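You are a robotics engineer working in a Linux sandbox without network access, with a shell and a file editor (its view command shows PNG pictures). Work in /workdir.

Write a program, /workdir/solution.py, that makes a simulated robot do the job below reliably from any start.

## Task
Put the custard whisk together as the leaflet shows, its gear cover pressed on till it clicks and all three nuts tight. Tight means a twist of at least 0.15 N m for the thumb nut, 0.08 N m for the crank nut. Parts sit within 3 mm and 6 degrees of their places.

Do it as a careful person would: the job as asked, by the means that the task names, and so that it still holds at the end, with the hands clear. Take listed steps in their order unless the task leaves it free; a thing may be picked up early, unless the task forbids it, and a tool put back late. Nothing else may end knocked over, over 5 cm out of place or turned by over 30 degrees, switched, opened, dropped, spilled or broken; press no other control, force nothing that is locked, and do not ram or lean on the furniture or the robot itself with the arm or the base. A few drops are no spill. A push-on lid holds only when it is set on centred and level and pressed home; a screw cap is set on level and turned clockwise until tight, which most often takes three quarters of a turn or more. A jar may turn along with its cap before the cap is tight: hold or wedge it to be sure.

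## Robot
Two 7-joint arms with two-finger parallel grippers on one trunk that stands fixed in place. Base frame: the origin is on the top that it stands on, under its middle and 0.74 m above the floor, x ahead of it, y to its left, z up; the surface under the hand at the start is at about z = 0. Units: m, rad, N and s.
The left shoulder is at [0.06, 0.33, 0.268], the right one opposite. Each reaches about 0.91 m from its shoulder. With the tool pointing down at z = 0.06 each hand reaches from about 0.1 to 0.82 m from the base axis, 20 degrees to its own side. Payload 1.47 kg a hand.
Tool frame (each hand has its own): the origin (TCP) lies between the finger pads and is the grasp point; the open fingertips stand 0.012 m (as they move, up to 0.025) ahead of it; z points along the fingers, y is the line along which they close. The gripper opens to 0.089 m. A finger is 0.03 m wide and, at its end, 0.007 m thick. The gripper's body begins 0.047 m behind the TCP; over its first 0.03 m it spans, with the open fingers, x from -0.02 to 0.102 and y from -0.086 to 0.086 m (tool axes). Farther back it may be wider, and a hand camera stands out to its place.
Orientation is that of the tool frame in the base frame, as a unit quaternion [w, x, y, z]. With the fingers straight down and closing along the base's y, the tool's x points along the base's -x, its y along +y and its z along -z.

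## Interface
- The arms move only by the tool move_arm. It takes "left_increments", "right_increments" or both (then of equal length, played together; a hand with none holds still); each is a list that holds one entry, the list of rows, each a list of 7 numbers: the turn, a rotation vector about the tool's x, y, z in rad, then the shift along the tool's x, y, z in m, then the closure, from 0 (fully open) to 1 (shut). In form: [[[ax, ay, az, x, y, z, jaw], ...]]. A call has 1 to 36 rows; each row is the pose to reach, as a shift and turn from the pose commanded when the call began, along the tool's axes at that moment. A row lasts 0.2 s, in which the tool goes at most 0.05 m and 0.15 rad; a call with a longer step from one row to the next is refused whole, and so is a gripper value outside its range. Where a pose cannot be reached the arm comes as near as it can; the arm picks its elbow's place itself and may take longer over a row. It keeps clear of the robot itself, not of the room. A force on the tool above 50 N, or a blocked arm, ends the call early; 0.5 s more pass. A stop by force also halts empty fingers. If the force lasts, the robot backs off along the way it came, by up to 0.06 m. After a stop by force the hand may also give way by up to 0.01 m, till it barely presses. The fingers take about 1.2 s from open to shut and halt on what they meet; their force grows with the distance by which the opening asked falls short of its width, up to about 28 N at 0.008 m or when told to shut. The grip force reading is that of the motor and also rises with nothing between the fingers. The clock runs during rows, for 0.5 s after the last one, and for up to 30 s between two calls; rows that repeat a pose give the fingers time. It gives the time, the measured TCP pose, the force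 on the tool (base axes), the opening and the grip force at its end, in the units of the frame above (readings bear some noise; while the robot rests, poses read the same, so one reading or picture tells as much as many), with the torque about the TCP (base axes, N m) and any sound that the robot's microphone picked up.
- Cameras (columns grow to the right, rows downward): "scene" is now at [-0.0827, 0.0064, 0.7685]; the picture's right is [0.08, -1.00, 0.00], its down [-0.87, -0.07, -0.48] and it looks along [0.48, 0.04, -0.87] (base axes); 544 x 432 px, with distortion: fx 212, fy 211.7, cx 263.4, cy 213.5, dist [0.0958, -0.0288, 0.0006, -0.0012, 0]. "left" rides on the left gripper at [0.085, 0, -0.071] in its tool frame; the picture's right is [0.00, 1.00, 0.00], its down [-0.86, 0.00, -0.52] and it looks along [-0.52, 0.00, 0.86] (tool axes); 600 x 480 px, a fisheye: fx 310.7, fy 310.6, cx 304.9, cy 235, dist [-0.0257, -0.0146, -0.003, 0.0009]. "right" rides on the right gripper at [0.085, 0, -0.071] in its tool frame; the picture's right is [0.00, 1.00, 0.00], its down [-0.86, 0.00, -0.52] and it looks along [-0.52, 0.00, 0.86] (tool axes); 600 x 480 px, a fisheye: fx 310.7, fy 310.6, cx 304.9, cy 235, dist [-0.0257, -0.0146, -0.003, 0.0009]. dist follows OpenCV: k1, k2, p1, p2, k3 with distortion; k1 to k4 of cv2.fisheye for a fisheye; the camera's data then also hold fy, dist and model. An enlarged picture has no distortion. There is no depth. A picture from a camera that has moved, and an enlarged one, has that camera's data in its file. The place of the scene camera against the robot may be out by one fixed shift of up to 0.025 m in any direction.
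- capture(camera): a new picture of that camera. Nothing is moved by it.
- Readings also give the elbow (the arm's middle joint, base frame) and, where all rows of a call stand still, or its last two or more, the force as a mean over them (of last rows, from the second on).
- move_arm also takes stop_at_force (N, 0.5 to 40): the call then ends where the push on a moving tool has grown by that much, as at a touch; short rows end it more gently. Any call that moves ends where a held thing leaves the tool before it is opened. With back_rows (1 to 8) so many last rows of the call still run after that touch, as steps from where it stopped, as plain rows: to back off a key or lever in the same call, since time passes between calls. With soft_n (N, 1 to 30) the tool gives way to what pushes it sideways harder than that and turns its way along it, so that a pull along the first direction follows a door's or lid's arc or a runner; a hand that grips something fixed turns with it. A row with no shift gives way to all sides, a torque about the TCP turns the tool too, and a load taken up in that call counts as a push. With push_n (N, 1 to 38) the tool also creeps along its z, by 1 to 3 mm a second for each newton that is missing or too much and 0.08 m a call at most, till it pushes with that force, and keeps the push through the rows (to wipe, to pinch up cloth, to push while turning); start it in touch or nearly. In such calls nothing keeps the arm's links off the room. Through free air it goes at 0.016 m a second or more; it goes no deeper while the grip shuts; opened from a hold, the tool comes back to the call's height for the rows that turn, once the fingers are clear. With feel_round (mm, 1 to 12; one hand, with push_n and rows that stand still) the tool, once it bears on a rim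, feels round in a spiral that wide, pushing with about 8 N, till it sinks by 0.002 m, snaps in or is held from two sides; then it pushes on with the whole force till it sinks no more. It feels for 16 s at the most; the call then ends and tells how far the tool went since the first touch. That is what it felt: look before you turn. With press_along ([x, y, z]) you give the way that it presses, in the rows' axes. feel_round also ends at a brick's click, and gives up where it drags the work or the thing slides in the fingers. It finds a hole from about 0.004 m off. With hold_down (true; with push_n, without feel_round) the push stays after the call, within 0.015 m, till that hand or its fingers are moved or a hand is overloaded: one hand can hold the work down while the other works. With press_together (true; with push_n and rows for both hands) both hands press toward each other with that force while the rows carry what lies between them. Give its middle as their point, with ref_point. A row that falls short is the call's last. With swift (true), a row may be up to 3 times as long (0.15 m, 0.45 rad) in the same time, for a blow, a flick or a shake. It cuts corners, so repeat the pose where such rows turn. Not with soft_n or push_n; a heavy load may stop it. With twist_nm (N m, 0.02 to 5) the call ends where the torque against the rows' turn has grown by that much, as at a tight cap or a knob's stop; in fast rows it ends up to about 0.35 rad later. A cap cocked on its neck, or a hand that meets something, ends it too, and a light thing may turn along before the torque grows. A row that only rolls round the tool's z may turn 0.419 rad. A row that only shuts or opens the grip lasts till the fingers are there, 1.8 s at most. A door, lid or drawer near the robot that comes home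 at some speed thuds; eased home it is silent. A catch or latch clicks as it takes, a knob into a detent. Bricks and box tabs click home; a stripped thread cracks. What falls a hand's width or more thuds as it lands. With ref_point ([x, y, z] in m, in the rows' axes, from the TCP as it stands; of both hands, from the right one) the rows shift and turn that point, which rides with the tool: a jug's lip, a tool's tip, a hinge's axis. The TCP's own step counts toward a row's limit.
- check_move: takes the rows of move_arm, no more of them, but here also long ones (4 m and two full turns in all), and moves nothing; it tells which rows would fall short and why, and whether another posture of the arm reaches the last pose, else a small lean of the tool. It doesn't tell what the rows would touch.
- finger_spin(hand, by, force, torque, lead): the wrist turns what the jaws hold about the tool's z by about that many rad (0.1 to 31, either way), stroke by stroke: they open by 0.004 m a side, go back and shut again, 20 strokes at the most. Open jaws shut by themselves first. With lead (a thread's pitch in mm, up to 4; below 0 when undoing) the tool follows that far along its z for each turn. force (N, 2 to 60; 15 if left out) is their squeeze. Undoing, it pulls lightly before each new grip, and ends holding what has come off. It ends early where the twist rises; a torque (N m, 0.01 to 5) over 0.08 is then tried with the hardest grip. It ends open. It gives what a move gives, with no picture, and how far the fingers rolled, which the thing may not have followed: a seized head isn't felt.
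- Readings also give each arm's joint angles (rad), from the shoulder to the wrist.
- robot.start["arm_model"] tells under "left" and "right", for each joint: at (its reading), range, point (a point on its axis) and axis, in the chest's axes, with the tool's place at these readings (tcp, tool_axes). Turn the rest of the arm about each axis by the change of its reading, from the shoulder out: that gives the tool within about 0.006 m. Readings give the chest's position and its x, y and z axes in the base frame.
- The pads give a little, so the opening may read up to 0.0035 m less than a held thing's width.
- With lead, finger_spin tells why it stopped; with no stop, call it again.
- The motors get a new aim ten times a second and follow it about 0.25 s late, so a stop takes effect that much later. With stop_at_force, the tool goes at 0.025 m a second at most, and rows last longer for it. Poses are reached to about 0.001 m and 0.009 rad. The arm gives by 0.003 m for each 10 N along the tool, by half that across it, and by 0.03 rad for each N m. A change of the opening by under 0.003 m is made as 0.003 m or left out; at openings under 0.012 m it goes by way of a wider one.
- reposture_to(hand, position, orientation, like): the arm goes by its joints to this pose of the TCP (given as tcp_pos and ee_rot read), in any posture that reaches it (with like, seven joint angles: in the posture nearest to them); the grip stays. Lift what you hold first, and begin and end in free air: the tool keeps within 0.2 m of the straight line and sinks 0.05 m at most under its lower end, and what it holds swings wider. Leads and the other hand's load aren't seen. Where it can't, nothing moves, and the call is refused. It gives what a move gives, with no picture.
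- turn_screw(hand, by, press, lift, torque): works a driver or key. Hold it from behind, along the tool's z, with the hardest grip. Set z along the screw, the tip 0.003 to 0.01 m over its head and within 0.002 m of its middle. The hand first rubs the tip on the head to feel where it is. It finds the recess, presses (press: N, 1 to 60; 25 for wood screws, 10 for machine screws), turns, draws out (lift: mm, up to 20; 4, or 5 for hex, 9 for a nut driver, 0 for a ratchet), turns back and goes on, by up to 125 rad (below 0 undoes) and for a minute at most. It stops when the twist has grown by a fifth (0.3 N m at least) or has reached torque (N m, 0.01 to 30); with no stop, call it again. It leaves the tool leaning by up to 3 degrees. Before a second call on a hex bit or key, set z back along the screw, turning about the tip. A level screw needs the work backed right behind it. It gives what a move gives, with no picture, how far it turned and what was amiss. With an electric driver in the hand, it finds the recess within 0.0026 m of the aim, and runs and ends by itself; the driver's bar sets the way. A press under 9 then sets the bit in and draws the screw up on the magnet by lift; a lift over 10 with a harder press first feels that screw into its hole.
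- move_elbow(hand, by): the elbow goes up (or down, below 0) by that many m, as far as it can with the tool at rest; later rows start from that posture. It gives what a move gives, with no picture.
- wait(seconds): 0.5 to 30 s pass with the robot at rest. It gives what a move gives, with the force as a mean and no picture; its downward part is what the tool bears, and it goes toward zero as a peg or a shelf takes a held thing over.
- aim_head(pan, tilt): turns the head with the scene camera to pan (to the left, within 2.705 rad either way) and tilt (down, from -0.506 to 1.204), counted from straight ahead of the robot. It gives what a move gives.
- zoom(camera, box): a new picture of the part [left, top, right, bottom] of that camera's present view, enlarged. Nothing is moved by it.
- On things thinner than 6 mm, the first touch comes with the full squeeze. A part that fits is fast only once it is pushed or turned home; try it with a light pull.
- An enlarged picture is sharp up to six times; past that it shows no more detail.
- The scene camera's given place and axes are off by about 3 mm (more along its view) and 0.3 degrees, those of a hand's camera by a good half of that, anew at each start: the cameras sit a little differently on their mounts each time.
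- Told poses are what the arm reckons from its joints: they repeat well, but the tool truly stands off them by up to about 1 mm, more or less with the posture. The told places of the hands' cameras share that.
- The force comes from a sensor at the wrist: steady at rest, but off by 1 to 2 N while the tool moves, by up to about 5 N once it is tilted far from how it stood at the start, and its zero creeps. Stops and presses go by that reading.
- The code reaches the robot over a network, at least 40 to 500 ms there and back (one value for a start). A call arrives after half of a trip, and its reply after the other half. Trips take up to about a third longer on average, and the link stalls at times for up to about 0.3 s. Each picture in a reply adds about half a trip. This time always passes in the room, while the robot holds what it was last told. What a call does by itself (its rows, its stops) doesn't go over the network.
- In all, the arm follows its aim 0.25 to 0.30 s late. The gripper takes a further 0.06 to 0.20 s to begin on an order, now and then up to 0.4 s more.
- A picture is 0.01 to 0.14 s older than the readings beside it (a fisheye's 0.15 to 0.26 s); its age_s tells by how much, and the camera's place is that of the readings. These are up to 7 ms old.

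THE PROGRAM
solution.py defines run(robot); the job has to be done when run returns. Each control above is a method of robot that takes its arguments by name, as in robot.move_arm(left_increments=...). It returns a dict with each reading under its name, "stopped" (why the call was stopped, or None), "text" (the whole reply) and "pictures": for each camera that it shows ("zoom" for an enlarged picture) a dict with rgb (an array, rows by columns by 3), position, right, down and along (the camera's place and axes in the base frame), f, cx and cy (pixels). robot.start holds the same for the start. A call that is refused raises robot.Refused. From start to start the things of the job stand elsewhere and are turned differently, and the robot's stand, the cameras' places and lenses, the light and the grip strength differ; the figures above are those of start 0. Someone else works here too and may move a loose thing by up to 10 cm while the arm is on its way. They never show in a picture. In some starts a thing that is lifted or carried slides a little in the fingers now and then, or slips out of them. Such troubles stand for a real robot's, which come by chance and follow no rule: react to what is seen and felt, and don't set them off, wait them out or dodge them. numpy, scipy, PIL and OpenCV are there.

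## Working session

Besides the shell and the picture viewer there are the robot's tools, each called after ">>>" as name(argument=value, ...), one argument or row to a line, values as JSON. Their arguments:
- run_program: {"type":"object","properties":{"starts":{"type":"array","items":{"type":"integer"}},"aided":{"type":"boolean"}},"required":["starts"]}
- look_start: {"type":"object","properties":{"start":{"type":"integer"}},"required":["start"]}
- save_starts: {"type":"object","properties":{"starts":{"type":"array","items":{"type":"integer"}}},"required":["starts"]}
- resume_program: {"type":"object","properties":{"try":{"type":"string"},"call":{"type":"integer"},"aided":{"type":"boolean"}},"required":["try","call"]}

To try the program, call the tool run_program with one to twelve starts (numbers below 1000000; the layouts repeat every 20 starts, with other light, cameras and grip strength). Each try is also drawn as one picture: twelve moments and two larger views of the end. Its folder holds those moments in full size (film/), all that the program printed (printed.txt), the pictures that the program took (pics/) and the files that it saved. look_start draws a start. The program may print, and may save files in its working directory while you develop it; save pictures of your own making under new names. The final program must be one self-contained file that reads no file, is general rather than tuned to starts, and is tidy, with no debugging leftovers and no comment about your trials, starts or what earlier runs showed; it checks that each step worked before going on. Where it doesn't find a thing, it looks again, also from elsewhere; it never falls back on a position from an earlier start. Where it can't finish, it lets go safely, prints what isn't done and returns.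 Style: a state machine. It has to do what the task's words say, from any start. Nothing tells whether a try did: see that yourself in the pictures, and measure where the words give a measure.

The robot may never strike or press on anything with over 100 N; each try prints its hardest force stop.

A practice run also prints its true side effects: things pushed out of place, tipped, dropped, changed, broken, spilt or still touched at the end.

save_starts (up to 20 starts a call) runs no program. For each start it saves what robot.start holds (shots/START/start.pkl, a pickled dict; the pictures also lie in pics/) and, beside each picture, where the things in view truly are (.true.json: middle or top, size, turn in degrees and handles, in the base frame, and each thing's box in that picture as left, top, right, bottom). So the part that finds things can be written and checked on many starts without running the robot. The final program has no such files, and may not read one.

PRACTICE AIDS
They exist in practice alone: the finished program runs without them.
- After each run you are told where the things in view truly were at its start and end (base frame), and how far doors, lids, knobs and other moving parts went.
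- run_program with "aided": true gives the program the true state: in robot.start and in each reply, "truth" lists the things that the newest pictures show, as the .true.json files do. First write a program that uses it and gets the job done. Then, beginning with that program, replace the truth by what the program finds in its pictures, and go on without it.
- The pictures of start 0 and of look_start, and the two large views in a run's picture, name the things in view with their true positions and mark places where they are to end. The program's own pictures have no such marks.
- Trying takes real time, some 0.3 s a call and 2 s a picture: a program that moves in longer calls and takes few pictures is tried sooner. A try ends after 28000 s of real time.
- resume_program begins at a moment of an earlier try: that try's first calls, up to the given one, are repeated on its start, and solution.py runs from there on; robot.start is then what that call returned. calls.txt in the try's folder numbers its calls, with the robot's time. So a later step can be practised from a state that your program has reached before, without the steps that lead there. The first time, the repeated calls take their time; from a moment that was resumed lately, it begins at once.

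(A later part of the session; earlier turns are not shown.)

```bash
cd /workdir && ls && wc -l dev/*.py tools/* && cat tools/build.sh tools/dev.sh && cat dev/x_run.py dev/shim.py
```

```text
__pycache__
dev
pics
runs
shots
solution.py
start0
tools
v
    52 dev/exp_arm.py
    94 dev/lib.py
    32 dev/models_fit.py
   126 dev/p0_head.py
   123 dev/p1_shape.py
   171 dev/p1b_parts.py
   233 dev/p2_vision.py
   224 dev/p3_arm.py
   305 dev/p4_table.py
   336 dev/p5_plan.py
   607 dev/p6_job.py
    32 dev/shim.py
    18 dev/x_exp.py
    64 dev/x_run.py
    22 dev/x_survey.py
     3 tools/build.sh
     6 tools/dev.sh
    12 tools/lay.py
    20 tools/lg.py
    18 tools/mont.py
    34 tools/rect.py
     9 tools/sf.py
    10 tools/showlog.py
     9 tools/sv.py
    33 tools/tfind.py
    27 tools/tlook.py
    13 tools/tplan.py
  2633 total
#!/bin/bash
# build.sh [extra dev files]  -> solution.py
cd /workdir/dev; cat p[0-9]*.py "$@" > ../solution.py; python3 -m py_compile ../solution.py && wc -l ../solution.py
#!/bin/bash
# dev.sh 'python options'  -> dev build of solution.py
cd /workdir; tools/build.sh shim.py x_run.py >/dev/null; python3 - "$1" <<'F'
import sys; s=open('solution.py').read(); open('solution.py','w').write(s.replace('#OPTIONS',sys.argv[1]))
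F
python3 -m py_compile solution.py; wc -l solution.py
RESUME=None; EXP=None; SPIN=31
STOP=lambda job,state: job.step.setbacks>3
#OPTIONS
def note(name,fit,views=None,shape=None):
    say('  ',name,np.round(fit.scores,2),pz(fit.pose))
    if views:
        shape=shape or SHAPES[name.split(' ',1)[1]]
        for v in views:
            im=(255*(v.rgb[:,:,::-1]/255.)**0.7).astype(np.uint8).copy(); idx,w,_=visible_edges(shape,fit.pose,v,1200)
            for p in v.project(apply(fit.pose,shape.points[idx]))[0]: cv2.circle(im,(int(p[0]*16),int(p[1]*16)),10,(0,255,0),-1,cv2.LINE_AA,4)
            cv2.putText(im,'%d %s %.2f'%(NPIC[0]-1,name,fit.score),(3,16),0,0.6,(0,255,255),2); os.makedirs('fits',exist_ok=True)
            cv2.imwrite('fits/%03d_%s.jpg'%(NPIC[0]-1,name.replace(' ','_')),im)
def checkpoint(job,state):
    r=job.robot; job.robot=None
    for a in job.arms: a.robot=None
    keep=(job.view.maps,job.view.blockers) if job.view else None
    if keep: job.view.maps,job.view.blockers={},[]
    os.makedirs('ck',exist_ok=True)
    d=dict(job.__dict__); pickle.dump((cloud(d),state,NCALL[0],NPIC[0]),open('ck/%04d.pkl'%NCALL[0],'wb'))
    job.robot=r
    if keep: job.view.maps,job.view.blockers=keep
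    for a in job.arms: a.robot=r
CLS=lambda:{c.__name__:c for c in (Arm,Kinematics,Table,Thing,Step,Grasp,View)}
def cloud(o,memo=None):
    memo={} if memo is None else memo
    if id(o) in memo: return memo[id(o)]
    if type(o).__name__ in CLS():
        d=memo[id(o)]={'__c':type(o).__name__}; d.update({k:cloud(v,memo) for k,v in o.__dict__.items()}); return d
    if isinstance(o,dict): return {k:cloud(v,memo) for k,v in o.items()}
    if isinstance(o,list): return [cloud(v,memo) for v in o]
    return o
def solid(o,memo):
    if id(o) in memo: return memo[id(o)]
    if isinstance(o,dict) and '__c' in o:
        x=memo[id(o)]=object.__new__(CLS()[o['__c']]); x.__dict__.update({k:solid(v,memo) for k,v in o.items() if k!='__c'}); return x
    if isinstance(o,dict): return {k:solid(v,memo) for k,v in o.items()}
    if isinstance(o,list): return [solid(v,memo) for v in o]
    return o
def restore(path,robot):
    d,state,NCALL[0],NPIC[0]=pickle.load(open(path,'rb')); job=object.__new__(Job); job.__dict__.update(solid(d,{})); job.robot=robot
    for a in job.arms: a.robot=robot
    fresh=leaflet_steps()
    for s,f in zip(job.steps,fresh): s.__dict__.update({k:v for k,v in f.__dict__.items() if k not in ('done','setbacks')})
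    for s in job.steps:
        if hasattr(s,'part'): s.done=s.part is not None; del s.part; job.jar_known=True; job.rise=job.step.catch*MM
    return job,state
def run(robot):
    import traceback,builtins
    global SPIN_BY,print
    SPIN_BY=SPIN
    cv2.setNumThreads(1)
    robot=Spy(robot)
    def print(*a,**k):
        if 'file' in k: return builtins.print(*a,**k)
        say('!!!',*a); builtins.print(*a)
    job,state=restore(RESUME,robot) if RESUME else (Job(robot),'survey')
    try:
        if EXP: EXP(job); state=None
        while state:
            TAG[0]=state; say('==',state,job.step.kind if job.step else '','call',NCALL[0]); checkpoint(job,state)
            if STOP(job,state): print('dev stop'); break
            state=job.advance(state)
    except Exception:
        say(traceback.format_exc()[-1200:]); print('crashed in',state)
# ===== dev shim (never in the final program) =====
import time, pickle, os
np.set_printoptions(precision=2, suppress=True, linewidth=190)
T0=time.time(); NPIC=[0]; TAG=['']; NCALL=[0]
def say(*a):
    with open('log.txt','a') as f: print('[%4.0f]'%(time.time()-T0),*a,file=f)
def pz(P): return '%s t%.1f y%.1f'%(np.round(P[:3,3]*1000,1),tilt_of(P)/DEG,yaw_of(P)/DEG)
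class Spy:
    def __init__(s,robot): s.r=robot; s.start=robot.start; s.Refused=robot.Refused; s.last=robot.start
    def __getattr__(s,name):
        f=getattr(s.r,name)
        def call(**kw):
            t=time.time(); r=f(**kw); NCALL[0]+=1; s.last=r
            side=kw.get('hand') or ('left' if 'left_increments' in kw else 'right' if 'right_increments' in kw else None)
            extra=[l[:260] for l in r['text'].split('\n') if l and not l.startswith(('left_','right_','chest','time_s','head','truth')) and 'allow a turn' not in l]
            o={k:v for k,v in kw.items() if 'increments' not in k and k!='hand'}
            if name=='zoom': say('#%d'%NCALL[0],'zoom',NPIC[0],kw['camera'],kw['box'],'dt%.1f'%(time.time()-t))
            elif name=='check_move':
                if 'in reach' not in r['text']: say('#%d'%NCALL[0],'check',r['text'][:300])
            elif side:
                n=len(kw[side+'_increments'][0]) if side+'_increments' in kw else name
                say('#%d'%NCALL[0],side[0].upper(),n,o or '','dt%.1f'%(time.time()-t),np.round(np.array(r[side+'_tcp_pos'])*1000,1),'F',np.round(r[side+'_ft_force'],1),'M',np.round(r[side+'_moment'],2),'op%.1f'%(r[side+'_opening']*1000),'q7 %.2f'%r[side+'_joint angles'][6],extra or '')
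            else: say('#%d'%NCALL[0],name,o,extra)
            return r
        return call
_picture=Arm.picture
def picture(self,box):
    v=_picture(self,box); v.number=NPIC[0]
    os.makedirs('views',exist_ok=True)
    pickle.dump(dict(png=cv2.imencode('.png',v.rgb,[cv2.IMWRITE_PNG_COMPRESSION,1])[1],camera=v.camera,focal=v.focal,centre=v.centre,tool=self.pose,opening=self.opening,side=self.side,tag=TAG[0],box=box,truth=self.robot.last.get('truth')),open('views/%03d.pkl'%NPIC[0],'wb')); NPIC[0]+=1
    return v
Arm.picture=picture
```

```bash
cd /workdir && cat dev/p6_job.py
```

```text
# ---------------------------------------------------------------------------------------------
# The leaflet's steps, and the state machine that goes through them
# ---------------------------------------------------------------------------------------------

@dataclass(eq=False)
class Step:
    """A part's seat in the jar's frame and the way to it (mm).

    entry: the height over the seat at which the part meets its peg or socket. gap: the room above that which
    lets the camera see both. period: the turn (degrees) after which it fits again. catch: the height at which
    it rests before it is screwed or pressed home. twist: the least that counts as tight (N m). fast: it has
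    been felt to be tight, or heard to click."""
    kind: str
    x: float
    z: float
    entry: float
    gap: float
    period: int
    catch: float = 0.0
    twist: float = 0.0
    fast: bool = False
    done: bool = False
    setbacks: float = 0

    def seats(self, base=None):
        base = shift([self.x * MM, 0, self.z * MM]) if base is None else base
        return [base @ spin(yaw * DEG) for yaw in range(0, 360, self.period)]

    @property
    def hover(self):
        return (self.entry + self.gap) * MM


def leaflet_steps():
    return [*(Step("beater", side * SOCKET_X, SOCKET_FLOOR, 18, 6, 15) for side in (-1, 1)),
            Step("bridge", 0, LUG_TOP, 31, 6, 180),
            *(Step("thumb nut", side * STUD_X, 91.5, 13.5, 13, 15, 7, 0.15) for side in (-1, 1)),
            *(Step("small gear", side * SOCKET_X, 95.5, 17, 22, 90) for side in (-1, 1)),
            Step("large gear", 0, 95.5, 48.3, 29, 60),
            Step("cover", 0, 91.5, 52.3, 6, 180, 3),
            Step("crank", 0, 118.5, 25.3, 14, 180),
            Step("crank nut", 0, 130.5, 13.3, 13, 15, 7, 0.08)]


STATIONS = {"left": (0.25, 0.43, 0.60), "right": (-0.12, -0.30, -0.48)}
MOST_SETBACKS = 12
REPLANNED = {"pick": "plan", "align": "carry", "search": "survey", "seek_jar": "recover", "screw": "check"}


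def station(arm, y, again=0):
    """A pose to look over the table from; each further search looks from elsewhere."""
    x, z, lean = ((0.33, 0.30, -15), (0.40, 0.24, -22), (0.29, 0.26, -5))[again % 3]
    return tool_pose([x, y, z], 90 * DEG if arm.side == "left" else -90 * DEG, lean * DEG)


class Job:
    """Each state is a method that returns the next state's name, or raises Trouble."""

    def __init__(self, robot):
        self.robot = robot
        self.arms = [Arm(robot, side) for side in ("left", "right")]
        self.table = Table(self.arms)
        self.steps = leaflet_steps()
        self.step, self.arm = self.steps[0], self.arms[0]
        self.thing = self.grasp = self.seat = self.view = None
        self.fitting = self.jar_known = False
        self.surveys = self.searches = self.misses = self.rise = self.clarity = 0

    def run(self):
        state = "survey"
        while state:
            state = self.advance(state)

    def advance(self, state):
        try:
            return getattr(self, state)()
        except OutOfReach as trouble:
            self.set_back(trouble, 0.5)
            following = REPLANNED.get(state, state)
        except (Trouble, self.robot.Refused) as trouble:
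            self.set_back(trouble)
            following = "recover"
        if state == "finish":
            return "report"
        return following if self.step.setbacks <= MOST_SETBACKS else "finish"

    def set_back(self, why, weight=1.0):
        print(f"{self.step.kind}: {why}")
        self.step.setbacks += weight

    # ----- moving about -----

    def use(self, arm):
        """Makes this the working arm, with the other one out of its way."""
        for other in self.arms:
            if other is not arm:
                self.park(other)
        self.arm = arm

    def park(self, arm):
        pose = station(arm, STATIONS[arm.side][-1])
        if gap_between(arm.pose, pose)[0] > 20 * MM:
            travel(self.table, arm, pose)

    def go_to_see(self, thing, distance):
        """Takes a hand to where its camera sees a thing well, and not from where it looked before."""
        options, hiders = [], self.table.hiders(thing)
        for arm, yaw, pitch in itertools.product(self.arms, np.arange(12) * 30 * DEG, np.radians([10, -20, 35])):
            tool = backed(tool_pose(thing.middle, yaw, pitch), distance)
            if norm((tool[:3, 3] - arm.kinematics.shoulder)[:2]) < 0.68:
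                view = View(arm.lens["rgb"], tool @ arm.mount, 200, (300, 240), hiders)
                cost = 5 * (1 - share_seen(thing.shape, thing.pose, view)) + abs(pitch - 10 * DEG)
                cost += 0.25 * gap_between(arm.pose, tool)[1] + 2 * norm(thing.middle - arm.kinematics.shoulder)
                cost += sum(max(0.0, 2 - 15 * norm(view.eye - eye)) for eye in thing.looks)
                options.append((cost, arm, tool))
        options = [(cost + strain(self.table.things, arm, tool), arm, tool)
                   for cost, arm, tool in sorted(options, key=lambda option: option[0])[:40]
                   if clearance(self.table.things, tool, WIDEST) > 20 * MM]
        cost, arm, tool = min(options, key=lambda option: option[0], default=(np.inf, None, None))
        if cost == np.inf:
            raise Trouble("there is no place to look from")
        self.use(arm)
        arm.asked = WIDEST
        travel(self.table, arm, tool)
        thing.looks.append((arm.pose @ arm.mount)[:3, 3])

    def let_go(self):
        arm = self.arm
        arm.load = None
        arm.set_opening(min(self.grasp.width + RELEASE, WIDEST))
        clear = backed(arm.pose, 10 * MM)
        arm.follow(glide(arm.aim, clear, 4 * MM) + glide(clear, backed(clear, RETREAT - 10 * MM), 15 * MM))

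    # ----- finding things -----

    def overview(self, arm, y):
        arm.asked = WIDEST
        travel(self.table, arm, station(arm, y, self.surveys))
        if arm.mount is arm.told_mount:
            arm.calibrate()
        return stitched(arm.picture([75, 30, 320, 275]), arm.picture([290, 30, 535, 275]))

    def survey(self):
        """Looks over the whole table."""
        views = []
        for arm in self.arms:
            if views or self.surveys:
                self.use(arm)
            own = [self.overview(arm, y) for y in STATIONS[arm.side]]
            arm.white = table_colour(own)
            for view in own:
                view.white = arm.white
            views += own
        self.surveys += 1
        self.table.find_fixtures(views)
        self.jar_known = True
        for kind in KINDS:
            self.table.find(kind, views)
        return "choose"

    def choose(self):
        """Takes up the leaflet's next step."""
        steps = [step for step in self.steps if not step.done]
        if not steps or steps[0].setbacks > MOST_SETBACKS:
            return "finish"
        if steps[0] is not self.step:
            self.step, self.searches = steps[0], 0
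            for arm in self.arms:
                arm.refused.clear()
        self.misses = 0
        loose = self.table.loose(self.step.kind)
        if not loose:
            self.set_back("it was not found")
            return "survey"
        self.thing = min(loose, key=lambda thing: len(thing.looks) + tilt_of(thing.pose) / 2 - thing.score)
        return "look"

    def look(self):
        """Sees from close by whether the part is there and how it lies; in doubt, from other sides too."""
        thing, sure = self.thing, KINDS[self.thing.kind].sure
        for again in range(3):
            self.go_to_see(thing, 0.085 + 0.5 * thing.shape.radius)
            self.view = self.arm.picture_of(thing.corners, 14 * MM)
            fit = self.table.examine(thing, self.view)
            note("look " + thing.kind, fit, [self.view])
            if fit.score < 0.6 * sure:
                break
            moved = norm(apply(fit.pose, thing.shape.middle) - thing.middle)
            agrees = again and moved < 3 * MM and angle_between(fit.pose[:3, 2], thing.pose[:3, 2]) < 8 * DEG
            thing.pose = phased(thing.kind, self.table.levelled(thing.kind, fit.pose), self.view)
            if agrees or fit.score > sure and moved < 15 * MM:
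                return "plan"
        return "search"

    def search(self):
        """The part is not where it was: looks round that place, before the whole table is gone over again."""
        thing, table = self.thing, self.table
        self.set_back(f"the {thing.kind} is not where it was", 0.5)
        table.forget(thing)
        self.searches += 1
        if self.searches % 2 == 0:
            return "survey"
        place = thing.middle * [1, 1, 0]
        self.go_to_see(Thing("board", shift(place), looks=thing.looks), 0.2)
        view = self.arm.picture_of(place + circle(0.11 + thing.shape.radius, 0, 8))
        table.find(thing.kind, [view], 0.2, place)
        return "choose" if len(table.all(thing.kind)) == KINDS[thing.kind].count else "survey"

    def seek_jar(self):
        """The jar is not where it was: looks for it from higher up."""
        arm = self.arm
        self.set_back("the jar is not where it was")
        arm.feel(raised(arm.pose, 60 * MM), 15, 10 * MM)
        travel(self.table, arm, placed(arm.pose, [*arm.place[:2], max(arm.place[2], 0.3)]))
        self.table.find_jar([arm.picture_of(apply(self.table.jar.pose, circle(0.2, 0.08, 8)))])
        self.jar_known = True
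        return "carry" if arm.load else "check"

    # ----- taking a part -----

    def headroom(self):
        """The height over its seat at which the part is clear of the whole whisk."""
        top = max(thing.corners[:, 2].max() for thing in (self.table.jar, *self.table.fitted))
        return max(self.step.hover + 15 * MM, top + 8 * MM - self.step.z * MM)

    def mountings(self, arm, grip, width, seats):
        """Cost, seat and the least height (m) to which the hand can take it, for each way to mount the held part."""
        others = [other for other in self.table.things if other is not self.thing]
        options = []
        for seat in seats:
            tool = self.table.jar.pose @ seat @ inverse(grip)
            low = next((low for low in np.arange(0, 1 if self.step.kind == "cover" else 8, 2) * MM
                        if clearance(others, raised(tool, low), width + RELEASE) > 0.3 * MM), None)
            room = 0 if low is None else clearance(others, raised(tool, low + 8 * MM), width + RELEASE)
            if room > 2 * MM:
                cost = max(strain(others, arm, pose) for pose in (tool, backed(tool, RETREAT), raised(tool, self.headroom())))
                options.append((cost + (low + 5 * MM) / room + low / MM + angle_between(tool[:3, 2], -EZ), seat, low))
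        return [option for option in options if option[0] < np.inf]

    def resting_place(self, arm, grip, width):
        """Cost and tool's pose to put the part down: upright, or on its side if it cannot be turned so far."""
        thing, spots = self.thing, free_spots(self.table, self.thing, arm)
        attitudes = [(0.0,)]
        if thing.kind in ("beater", "thumb nut", "crank nut"):
            far_over = tilt_of(thing.pose) > (45 if thing.kind == "beater" else 125) * DEG
            attitudes.insert(0 if far_over else 1, (np.pi / 2, -np.pi / 2))
        for rank, tilts in enumerate(attitudes):
            cost, pose = plan_put_down(self.table, arm, thing, grip, width + RELEASE, tilts, spots)
            if pose is not None:
                return cost + 5 * rank, pose
        return np.inf, None

    def plan(self):
        """Chooses a grasp that will do to mount the part, or else one to lay it down better."""
        def mounting_cost(arm, grasp):
            return min((cost for cost, _, _ in self.mountings(arm, grasp.grip, grasp.width, self.step.seats())), default=np.inf)

        def put_down_cost(arm, grasp):
            return self.resting_place(arm, grasp.grip, grasp.width)[0]

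        thing, wanted = self.thing, self.thing.kind == self.step.kind
        for self.fitting in (True, False) if wanted else (False,):
            best = best_pick(self.table, self.arms, thing, self.fitting, mounting_cost if self.fitting else put_down_cost)
            if best:
                arm, self.grasp = best
                self.use(arm)
                say("plan", arm.side, "fitting", self.fitting, "cost %.2f open %.0f" % (self.grasp.cost, self.grasp.opening / MM), "pitch %.0f" % (np.arctan2(-self.grasp.grip[0, 2], -self.grasp.grip[2, 2]) / DEG), pz(self.thing.pose @ self.grasp.pose))
                return "pick"
        neighbours = [other for kind in KINDS for other in self.table.loose(kind) if other is not thing
                      and norm(other.middle - thing.middle) < other.shape.radius + thing.shape.radius + 50 * MM]
        if not wanted or not neighbours or len(thing.looks) < 2:
            raise Trouble(f"the {thing.kind} cannot be taken as it lies")
        self.thing = min(neighbours, key=lambda other: len(other.looks) * 20 * MM + other.shape.distance(apply(inverse(other.pose), thing.corners)))
        self.set_back(f"the {self.thing.kind} is in the way")
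        return "look"

    def pick(self):
        """Measures the part once more from just in front of it, and takes it."""
        arm, thing, table = self.arm, self.thing, self.table
        planned = thing.pose @ self.grasp.pose
        arm.asked = self.grasp.opening
        travel(table, arm, backed(planned, STANDOFF), (planned, raised(planned, 45 * MM)))
        view = arm.picture_of(thing.corners)
        fit = table.measure(thing.kind, thing.pose, [view], 3 * MM, thing)
        if fit.score > 0.1:
            fit = table.measure(thing.kind, fit.pose, [view, self.view], 1.2 * MM, thing)
        note("pick " + thing.kind, fit, [view])
        pose = table.levelled(thing.kind, fit.pose)
        grasp = self.grasp = self.grasp.shifted(inverse(thing.pose) @ pose)
        goal = pose @ grasp.pose
        say("   moved %.1f mm %.1f deg" % tuple(np.divide(gap_between(planned, goal), (MM, DEG))))
        if fit.score < 0.6 * KINDS[thing.kind].sure or gap_between(planned, goal)[0] > 5 * MM:
            self.set_back(f"the {thing.kind} does not lie as it did", 0.5)
            return "look"
        thing.pose = pose
        if room_beside([other for other in table.things if other is not thing], goal, grasp.opening) < MM:
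            self.set_back("there is less room than was thought", 0.5)
            return "plan" if self.step.setbacks <= MOST_SETBACKS else "finish"
        arm.settle(backed(goal, 22 * MM), 1.2 * MM)
        arm.feel(goal, 6, 3 * MM)
        if gap_between(arm.pose, goal)[0] > 4 * MM:
            raise Trouble("the hand met something on its way down")
        arm.set_opening(0.0)
        if not -4.5 * MM < arm.opening - grasp.width < 2 * MM:
            raise Trouble("the fingers did not close on it as they should")
        arm.load, arm.grip, arm.sounds = thing, grasp.grip, ""
        clear = raised(arm.aim, 20 * MM)
        arm.follow(glide(arm.aim, clear, 5 * MM) + glide(clear, raised(clear, 25 * MM), 15 * MM))
< truncated lines 309-312 >
...(self):
        return self.arm.load is not None and self.arm.opening > self.grasp.width - 5 * MM

    def check_hold(self):
        if not self.holds():
            raise Trouble("it slipped out of the fingers")

    def measure_grip(self, view, least=0.15):
        """Finds the held part anew, for it may slide or swing between the pads; tells how well it was seen."""
        arm, thing, fits = self.arm, self.thing, []
        view = view.behind([(self.table.jar.shape, self.table.jar.pose)])
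        pads = shift(EZ * (tip_reach(self.grasp.width) - 8 * MM))
        for x, z, pitch in itertools.product((0, 5, -5), (0, 5, -5), (0, 12, -12)):
            pose = arm.pose @ pads @ shift([x * MM, 0, z * MM]) @ turn(EY * pitch * DEG) @ inverse(pads) @ arm.grip
            for reach in (4 * MM, 1.2 * MM):
                fit = fit_edges(thing.shape, pose, [view], reach, ((3 * MM, 0.5 * MM, 2 * MM), (0.7 * DEG, 4 * DEG, 2 * DEG)),
                                arm.pose[:3, :3], least=0.1)
                pose = fit.pose
            fits.append(fit)
            if fits[0].score > KINDS[thing.kind].sure:
                break
        fit = max(fits, key=lambda fit: fit.score + 0.04 * (fit is fits[0]))
        note("held " + thing.kind, fit, [view], thing.shape)
        say("   grip change", len(fits), (inverse(arm.pose) @ fit.pose - self.grasp.grip)[:3, 3] / MM, rotvec_of(inverse(arm.pose) @ fit.pose @ inverse(self.grasp.grip)) / DEG)
        if fit.score > least:
            arm.grip = inverse(arm.pose) @ phased(thing.kind, fit.pose, view)
        thing.pose = arm.pose @ arm.grip
        return fit.score

    def put_down(self):
        """Leaves the part at a free spot, from where it can be taken better."""
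        arm, thing = self.arm, self.thing
        for hover in (40 * MM, 8 * MM):
            self.check_hold()
            _, place = self.resting_place(arm, arm.grip, self.grasp.width)
            if place is None:
                raise Trouble("there is no place to put it down")
            travel(self.table, arm, raised(place, hover), (place, backed(place, RETREAT)))
            if hover > 10 * MM:
                self.measure_grip(arm.picture_of(apply(arm.pose @ arm.grip, thing.shape.corners)), 0.2)
        arm.feel(raised(place, -2 * MM), 5, MM)
        thing.pose, thing.looks, thing.score = arm.pose @ arm.grip, [], 2.0
        self.step.setbacks += 0.5
        self.let_go()
        return "choose" if self.jar_known else "survey"

    # ----- mounting it -----

    def goal(self):
        """The tool's pose at which the held part is in its seat."""
        return self.table.jar.pose @ self.seat @ inverse(self.arm.grip)

    def height(self):
        """How far the held part is over its seat."""
        return self.arm.pose[2, 3] - self.goal()[2, 3]

    def choose_seat(self, seats):
        options = self.mountings(self.arm, self.arm.grip, self.grasp.width, seats)
        if not options:
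            raise Trouble("it cannot be mounted as it is held")
        _, self.seat, low = min(options, key=lambda option: option[0] + (
            0 if self.seat is None else gap_between(self.seat, option[1])[1]))
        self.rise = max(low, self.step.catch * MM)

    def measure_whisk(self, view):
        """Finds the jar anew by all that is mounted on it, if need be in a wider picture; tells if it is there."""
        table, shape = self.table, self.table.whisk()
        hiders = [(thing.shape, thing.pose) for thing in table.things
                  if thing is self.thing or thing.kind in ("small gear", "large gear", "crank")]
        for wider in (False, True):
            if wider:
                view = self.arm.picture_of(apply(table.jar.pose, shape.corners))
            pose = table.jar.pose
            for reach in (4 * MM, 1.2 * MM):
                fit = fit_edges(shape, pose, [view.behind(hiders)], reach, ((4 * MM, 4 * MM, MM), (0.15 * DEG, 0.15 * DEG, 2 * DEG)),
                                most=2500, least=0.15)
                pose = fit.pose
            note("whisk", fit, [view.behind(hiders)], shape)
            self.jar_known = fit.score > (0.22 if wider else 0.3)
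            if self.jar_known:
                table.move_jar(pose)
                break
        return self.jar_known

    def measure_peg(self, view):
        """Turns the seat to suit the square or hexagon that the part goes onto."""
        step, table = self.step, self.table
        kind, period = {"small gear": ("beater", 90), "crank": ("large gear", 60)}[step.kind]
        peg = min(table.all(kind), key=lambda thing: norm((thing.pose - table.jar.pose @ self.seat)[:2, 3]))
        fit = keyed(kind, peg.pose, view.behind([(self.thing.shape, self.thing.pose)]), np.arange(-period / 2, period / 2, 7.5), 0.5 * MM)
        note("peg " + kind, fit, [view], KEYS[kind])
        found = inverse(table.jar.pose) @ fit.pose if fit.score > 0.3 else peg.seat
        base = shift([*((found + peg.seat)[:2, 3] / 2), step.z * MM]) @ spin(wrap(yaw_of(found), period * DEG))
        self.choose_seat(step.seats(base))

    def picture_over_seat(self, reach):
        """A picture of the held part and of what lies within this reach of its seat."""
        arm = self.arm
        self.check_hold()
        peg = apply(self.table.jar.pose @ self.seat, circle(reach, 0.5 * self.step.entry * MM, 4))
        held = apply(arm.pose @ arm.grip, self.thing.shape.corners)
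        return arm.picture_of(np.vstack([held[(held - arm.place) @ arm.pose[:3, 0] > -45 * MM], peg]))

    def carry(self):
        """Brings the part high over its seat, and makes sure of the grip and the jar before going lower."""
        self.seat = None
        self.choose_seat(self.step.seats())
        goal = self.goal()
        travel(self.table, self.arm, raised(goal, self.headroom()), (goal, backed(goal, RETREAT)))
        view = self.picture_over_seat(0.06)
        self.clarity = self.measure_grip(view)
        if self.clarity < 0.15:
            raise Trouble("it is not to be made out in the fingers")
        return "align" if self.measure_whisk(view) else "seek_jar"

    def align(self):
        """Holds the part just over its seat, by a picture that shows both."""
        arm, step = self.arm, self.step
        for _ in range(3):
            self.choose_seat(step.seats(self.seat))
            travel(self.table, arm, raised(self.goal(), step.hover))
            view = self.picture_over_seat(0.03)
            self.measure_grip(view, 0.7 * self.clarity)
            if not self.measure_whisk(view):
                return "seek_jar"
            if step.kind in ("small gear", "crank"):
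                self.measure_peg(view)
            distance, angle = gap_between(arm.pose, raised(self.goal(), step.hover))
            say("   off by %.2f mm %.2f deg" % (distance / MM, angle / DEG), (raised(self.goal(), step.hover) - arm.pose)[:3, 3] / MM)
            if distance < 3 * MM and angle < 5 * DEG:
                return "insert"
        raise Trouble("it does not stay in line with its seat")

    def lower(self):
        """Lowers the part till it bears; tells if that is as far down as it should go."""
        touched = self.arm.feel(raised(self.goal(), self.rise - 8 * MM), 7)["stopped"]
        self.check_hold()
        return bool(touched) and self.is_down()

    def is_down(self):
        say("   height %.1f" % (self.height() / MM), "lateral", (self.arm.pose - self.goal())[:2, 3] / MM)
        return abs(self.height() - self.rise) < (3.2 if self.step.twist else 5) * MM

    def insert(self):
        step = self.step
        self.arm.settle(raised(self.goal(), (step.entry + 3) * MM), 0.7 * MM)
        if self.lower() or self.height() > self.rise and self.coax():
            return "screw" if step.twist else "press" if step.catch else "square_up"
        return "withdraw"

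    def withdraw(self):
        """Lifts a part that does not go home, to line it up anew; every third time, to take it anew."""
        self.misses += 1
        self.set_back("it does not go into its seat", 0.5)
        self.arm.feel(raised(self.arm.pose, self.step.hover - self.height()), 15, 4 * MM)
        return "carry" if self.misses % 3 else "put_down"

    def coax(self):
        """Tries a keyed part a little turned to either side, and feels round for the hole, till it goes down."""
        arm, seat = self.arm, self.seat
        TAG[0] = "stuck"; arm.picture_of(apply(arm.pose @ arm.grip, self.thing.shape.corners), 15 * MM)
        if self.step.kind in ("small gear", "large gear", "crank") and self.height() < 14 * MM:
            for angle in (6, -6, 12, -12):
                lifted, height = raised(arm.pose, 2 * MM), self.height() + 2 * MM
                self.seat = seat @ spin(angle * DEG)
                arm.follow([lifted, *glide(lifted, raised(self.goal(), height), 0.01), raised(self.goal(), height)])
                if self.lower():
                    return True
            return False
        arm.play([arm.aim] * 3, push_n=10, feel_round=2.5, press_along=[*map(float, -arm.pose[2, :3])])
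        self.check_hold()
        return self.is_down() or self.step.period == 60 and self.height() < 14 * MM and self.coax()

    def square_up(self):
        """Turns a gear or the crank on its axle to stand as in the leaflet, so that the next gear meshes."""
        arm, step = self.arm, self.step
        if step.kind in ("small gear", "large gear", "crank"):
            before = self.seat
            self.choose_seat(step.seats(placed(np.eye(4), before[:3, 3])))
            turned = wrap(yaw_of(self.seat) - yaw_of(before))
            if abs(turned) > 2 * DEG:
                axis = self.table.jar.pose @ before
                start = raised(arm.pose, 0.5 * MM)
                arm.follow([axis @ spin(angle) @ inverse(axis) @ start for angle in np.linspace(0, turned, int(abs(turned) / 0.1) + 2)])
            for peg in self.table.fitted:
                if peg.kind in ("beater", "large gear") and norm((peg.seat - before)[:2, 3]) < 5 * MM:
                    peg.seat = peg.seat @ spin(turned)
        return "release"

    def press(self):
        """Presses the cover home, till its click is heard."""
        arm = self.arm
        for force in (28, 36):
            arm.feel(raised(arm.pose, -25 * MM), force, 0.8 * MM)
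            say("   height %.1f" % (self.height() / MM), arm.sounds)
            self.step.fast = "snap" in arm.sounds or "click" in arm.sounds
            if self.step.fast:
                return "release"
        return "withdraw"

    def screw(self):
        """Runs a nut down its thread, from a grip that is in line with the stud, till it is tight."""
        arm, step, width = self.arm, self.step, self.grasp.width
        arm.load = None
        arm.set_opening(width + RELEASE)
        arm.grip = inverse(tool_pose(EZ * (PINCHES[step.kind][0].low * MM + tip_reach(width))))
        self.seat = placed(spin(yaw_of(inverse(self.table.jar.pose) @ arm.pose @ arm.grip)), self.seat[:3, 3])
        self.thing.seat = self.seat
        if self.height() > 30 * MM:
            travel(self.table, arm, raised(self.goal(), 30 * MM))
        arm.settle(raised(self.goal(), self.rise), 0.6 * MM)
        twist, stopped = step.twist * max(1.7 - 0.2 * self.misses, 1.15), ""
        while not stopped and self.height() > -2 * MM:
            turns = (self.height() + 3 * MM) / MM
            stopped = arm.spin(min(SPIN_BY, 2 * np.pi * turns), lead=1.0, torque=twist)
            say("   height %.1f" % (self.height() / MM), stopped)
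            if SPIN_BY < 10:
                step.fast = True
                return "release"
        step.fast = "twist" in stopped and self.height() < 4 * MM
        if stopped and not step.fast:
            arm.spin(-2 * np.pi, lead=-1.0)
        return "release"

    def release(self):
        self.thing.seat = self.seat
        self.let_go()
        return "check"

    def check(self):
        """Makes sure by a picture that the part sits in its seat."""
        arm, thing, step, table = self.arm, self.thing, self.step, self.table
        table.move_jar(table.jar.pose)
        view = arm.picture_of(thing.corners, 25 * MM)
        if not self.measure_whisk(view):
            return "seek_jar"
        view = view.behind(table.hiders(thing, *table.all("cover", "beater"), table.jar))
        fits = [fit_edges(thing.shape, raised(thing.pose, height * MM), [view], 2 * MM, ((MM, MM, 3 * MM), 2 * DEG), least=0.1)
                for height in np.arange(0, step.entry + 1, 4)]
        fit = max(fits, key=lambda fit: fit.score + 0.06 * (fit is fits[0]))
        note("seated " + thing.kind, fit, [view], thing.shape)
        off = inverse(thing.pose) @ fit.pose
        say("   sits", pz(off))
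        in_line = fit.score > 0.15 and norm(off[:2, 3]) < 4 * MM and tilt_of(off) < 6 * DEG
        behind_glass = step.kind == "beater" and fit.score <= 0.15
        step.done = step.fast if step.catch else behind_glass or in_line and abs(off[2, 3]) < 5 * MM
        if step.done:
            return "choose"
        self.set_back("it is not home")
        if step.twist and in_line:
            self.rise = float(np.clip(off[2, 3] - MM, 0, step.catch * MM))
            self.misses += self.rise < 3 * MM
            return "screw" if step.setbacks <= MOST_SETBACKS else "finish"
        thing.pose, thing.seat = fit.pose, None
        return "choose"

    # ----- when something goes wrong, and the end -----

    def recover(self):
        """Gets the hand clear, and goes on from what is sure."""
        arm, thing = self.arm, self.thing
        arm.read(self.robot.wait(seconds=1))
        if self.holds():
            arm.feel(raised(arm.pose, 40 * MM), 20, 8 * MM)
            return "put_down"
        dropped, arm.load = arm.load, None
        if dropped:
            thing.pose = shift(apply(arm.pose @ arm.grip, thing.shape.middle) * [1, 1, 0])
        elif arm.asked == 0:
            arm.set_opening(max(self.grasp.opening, arm.opening + RELEASE))
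        if arm.place[2] < 0.2:
            arm.feel(backed(arm.pose, 40 * MM), 20, 8 * MM)
        if dropped:
            return "search"
        if not self.jar_known:
            return "survey"
        return "check" if thing and thing.seat is not None and thing.kind == self.step.kind and not self.step.done else "choose"

    def finish(self):
        """Sets down what a hand still holds, and takes both hands clear."""
        arm = self.arm
        if self.holds():
            for _ in range(4):
                if arm.feel(raised(arm.pose, -80 * MM), 6, 4 * MM)["stopped"]:
                    break
            self.let_go()
        for arm in self.arms:
            self.park(arm)
        return "report"

    def report(self):
        missing = [step.kind for step in self.steps if not step.done]
        print("Not done: " + ", ".join(missing) if missing else "The whisk is together.")


SPIN_BY = 31
```

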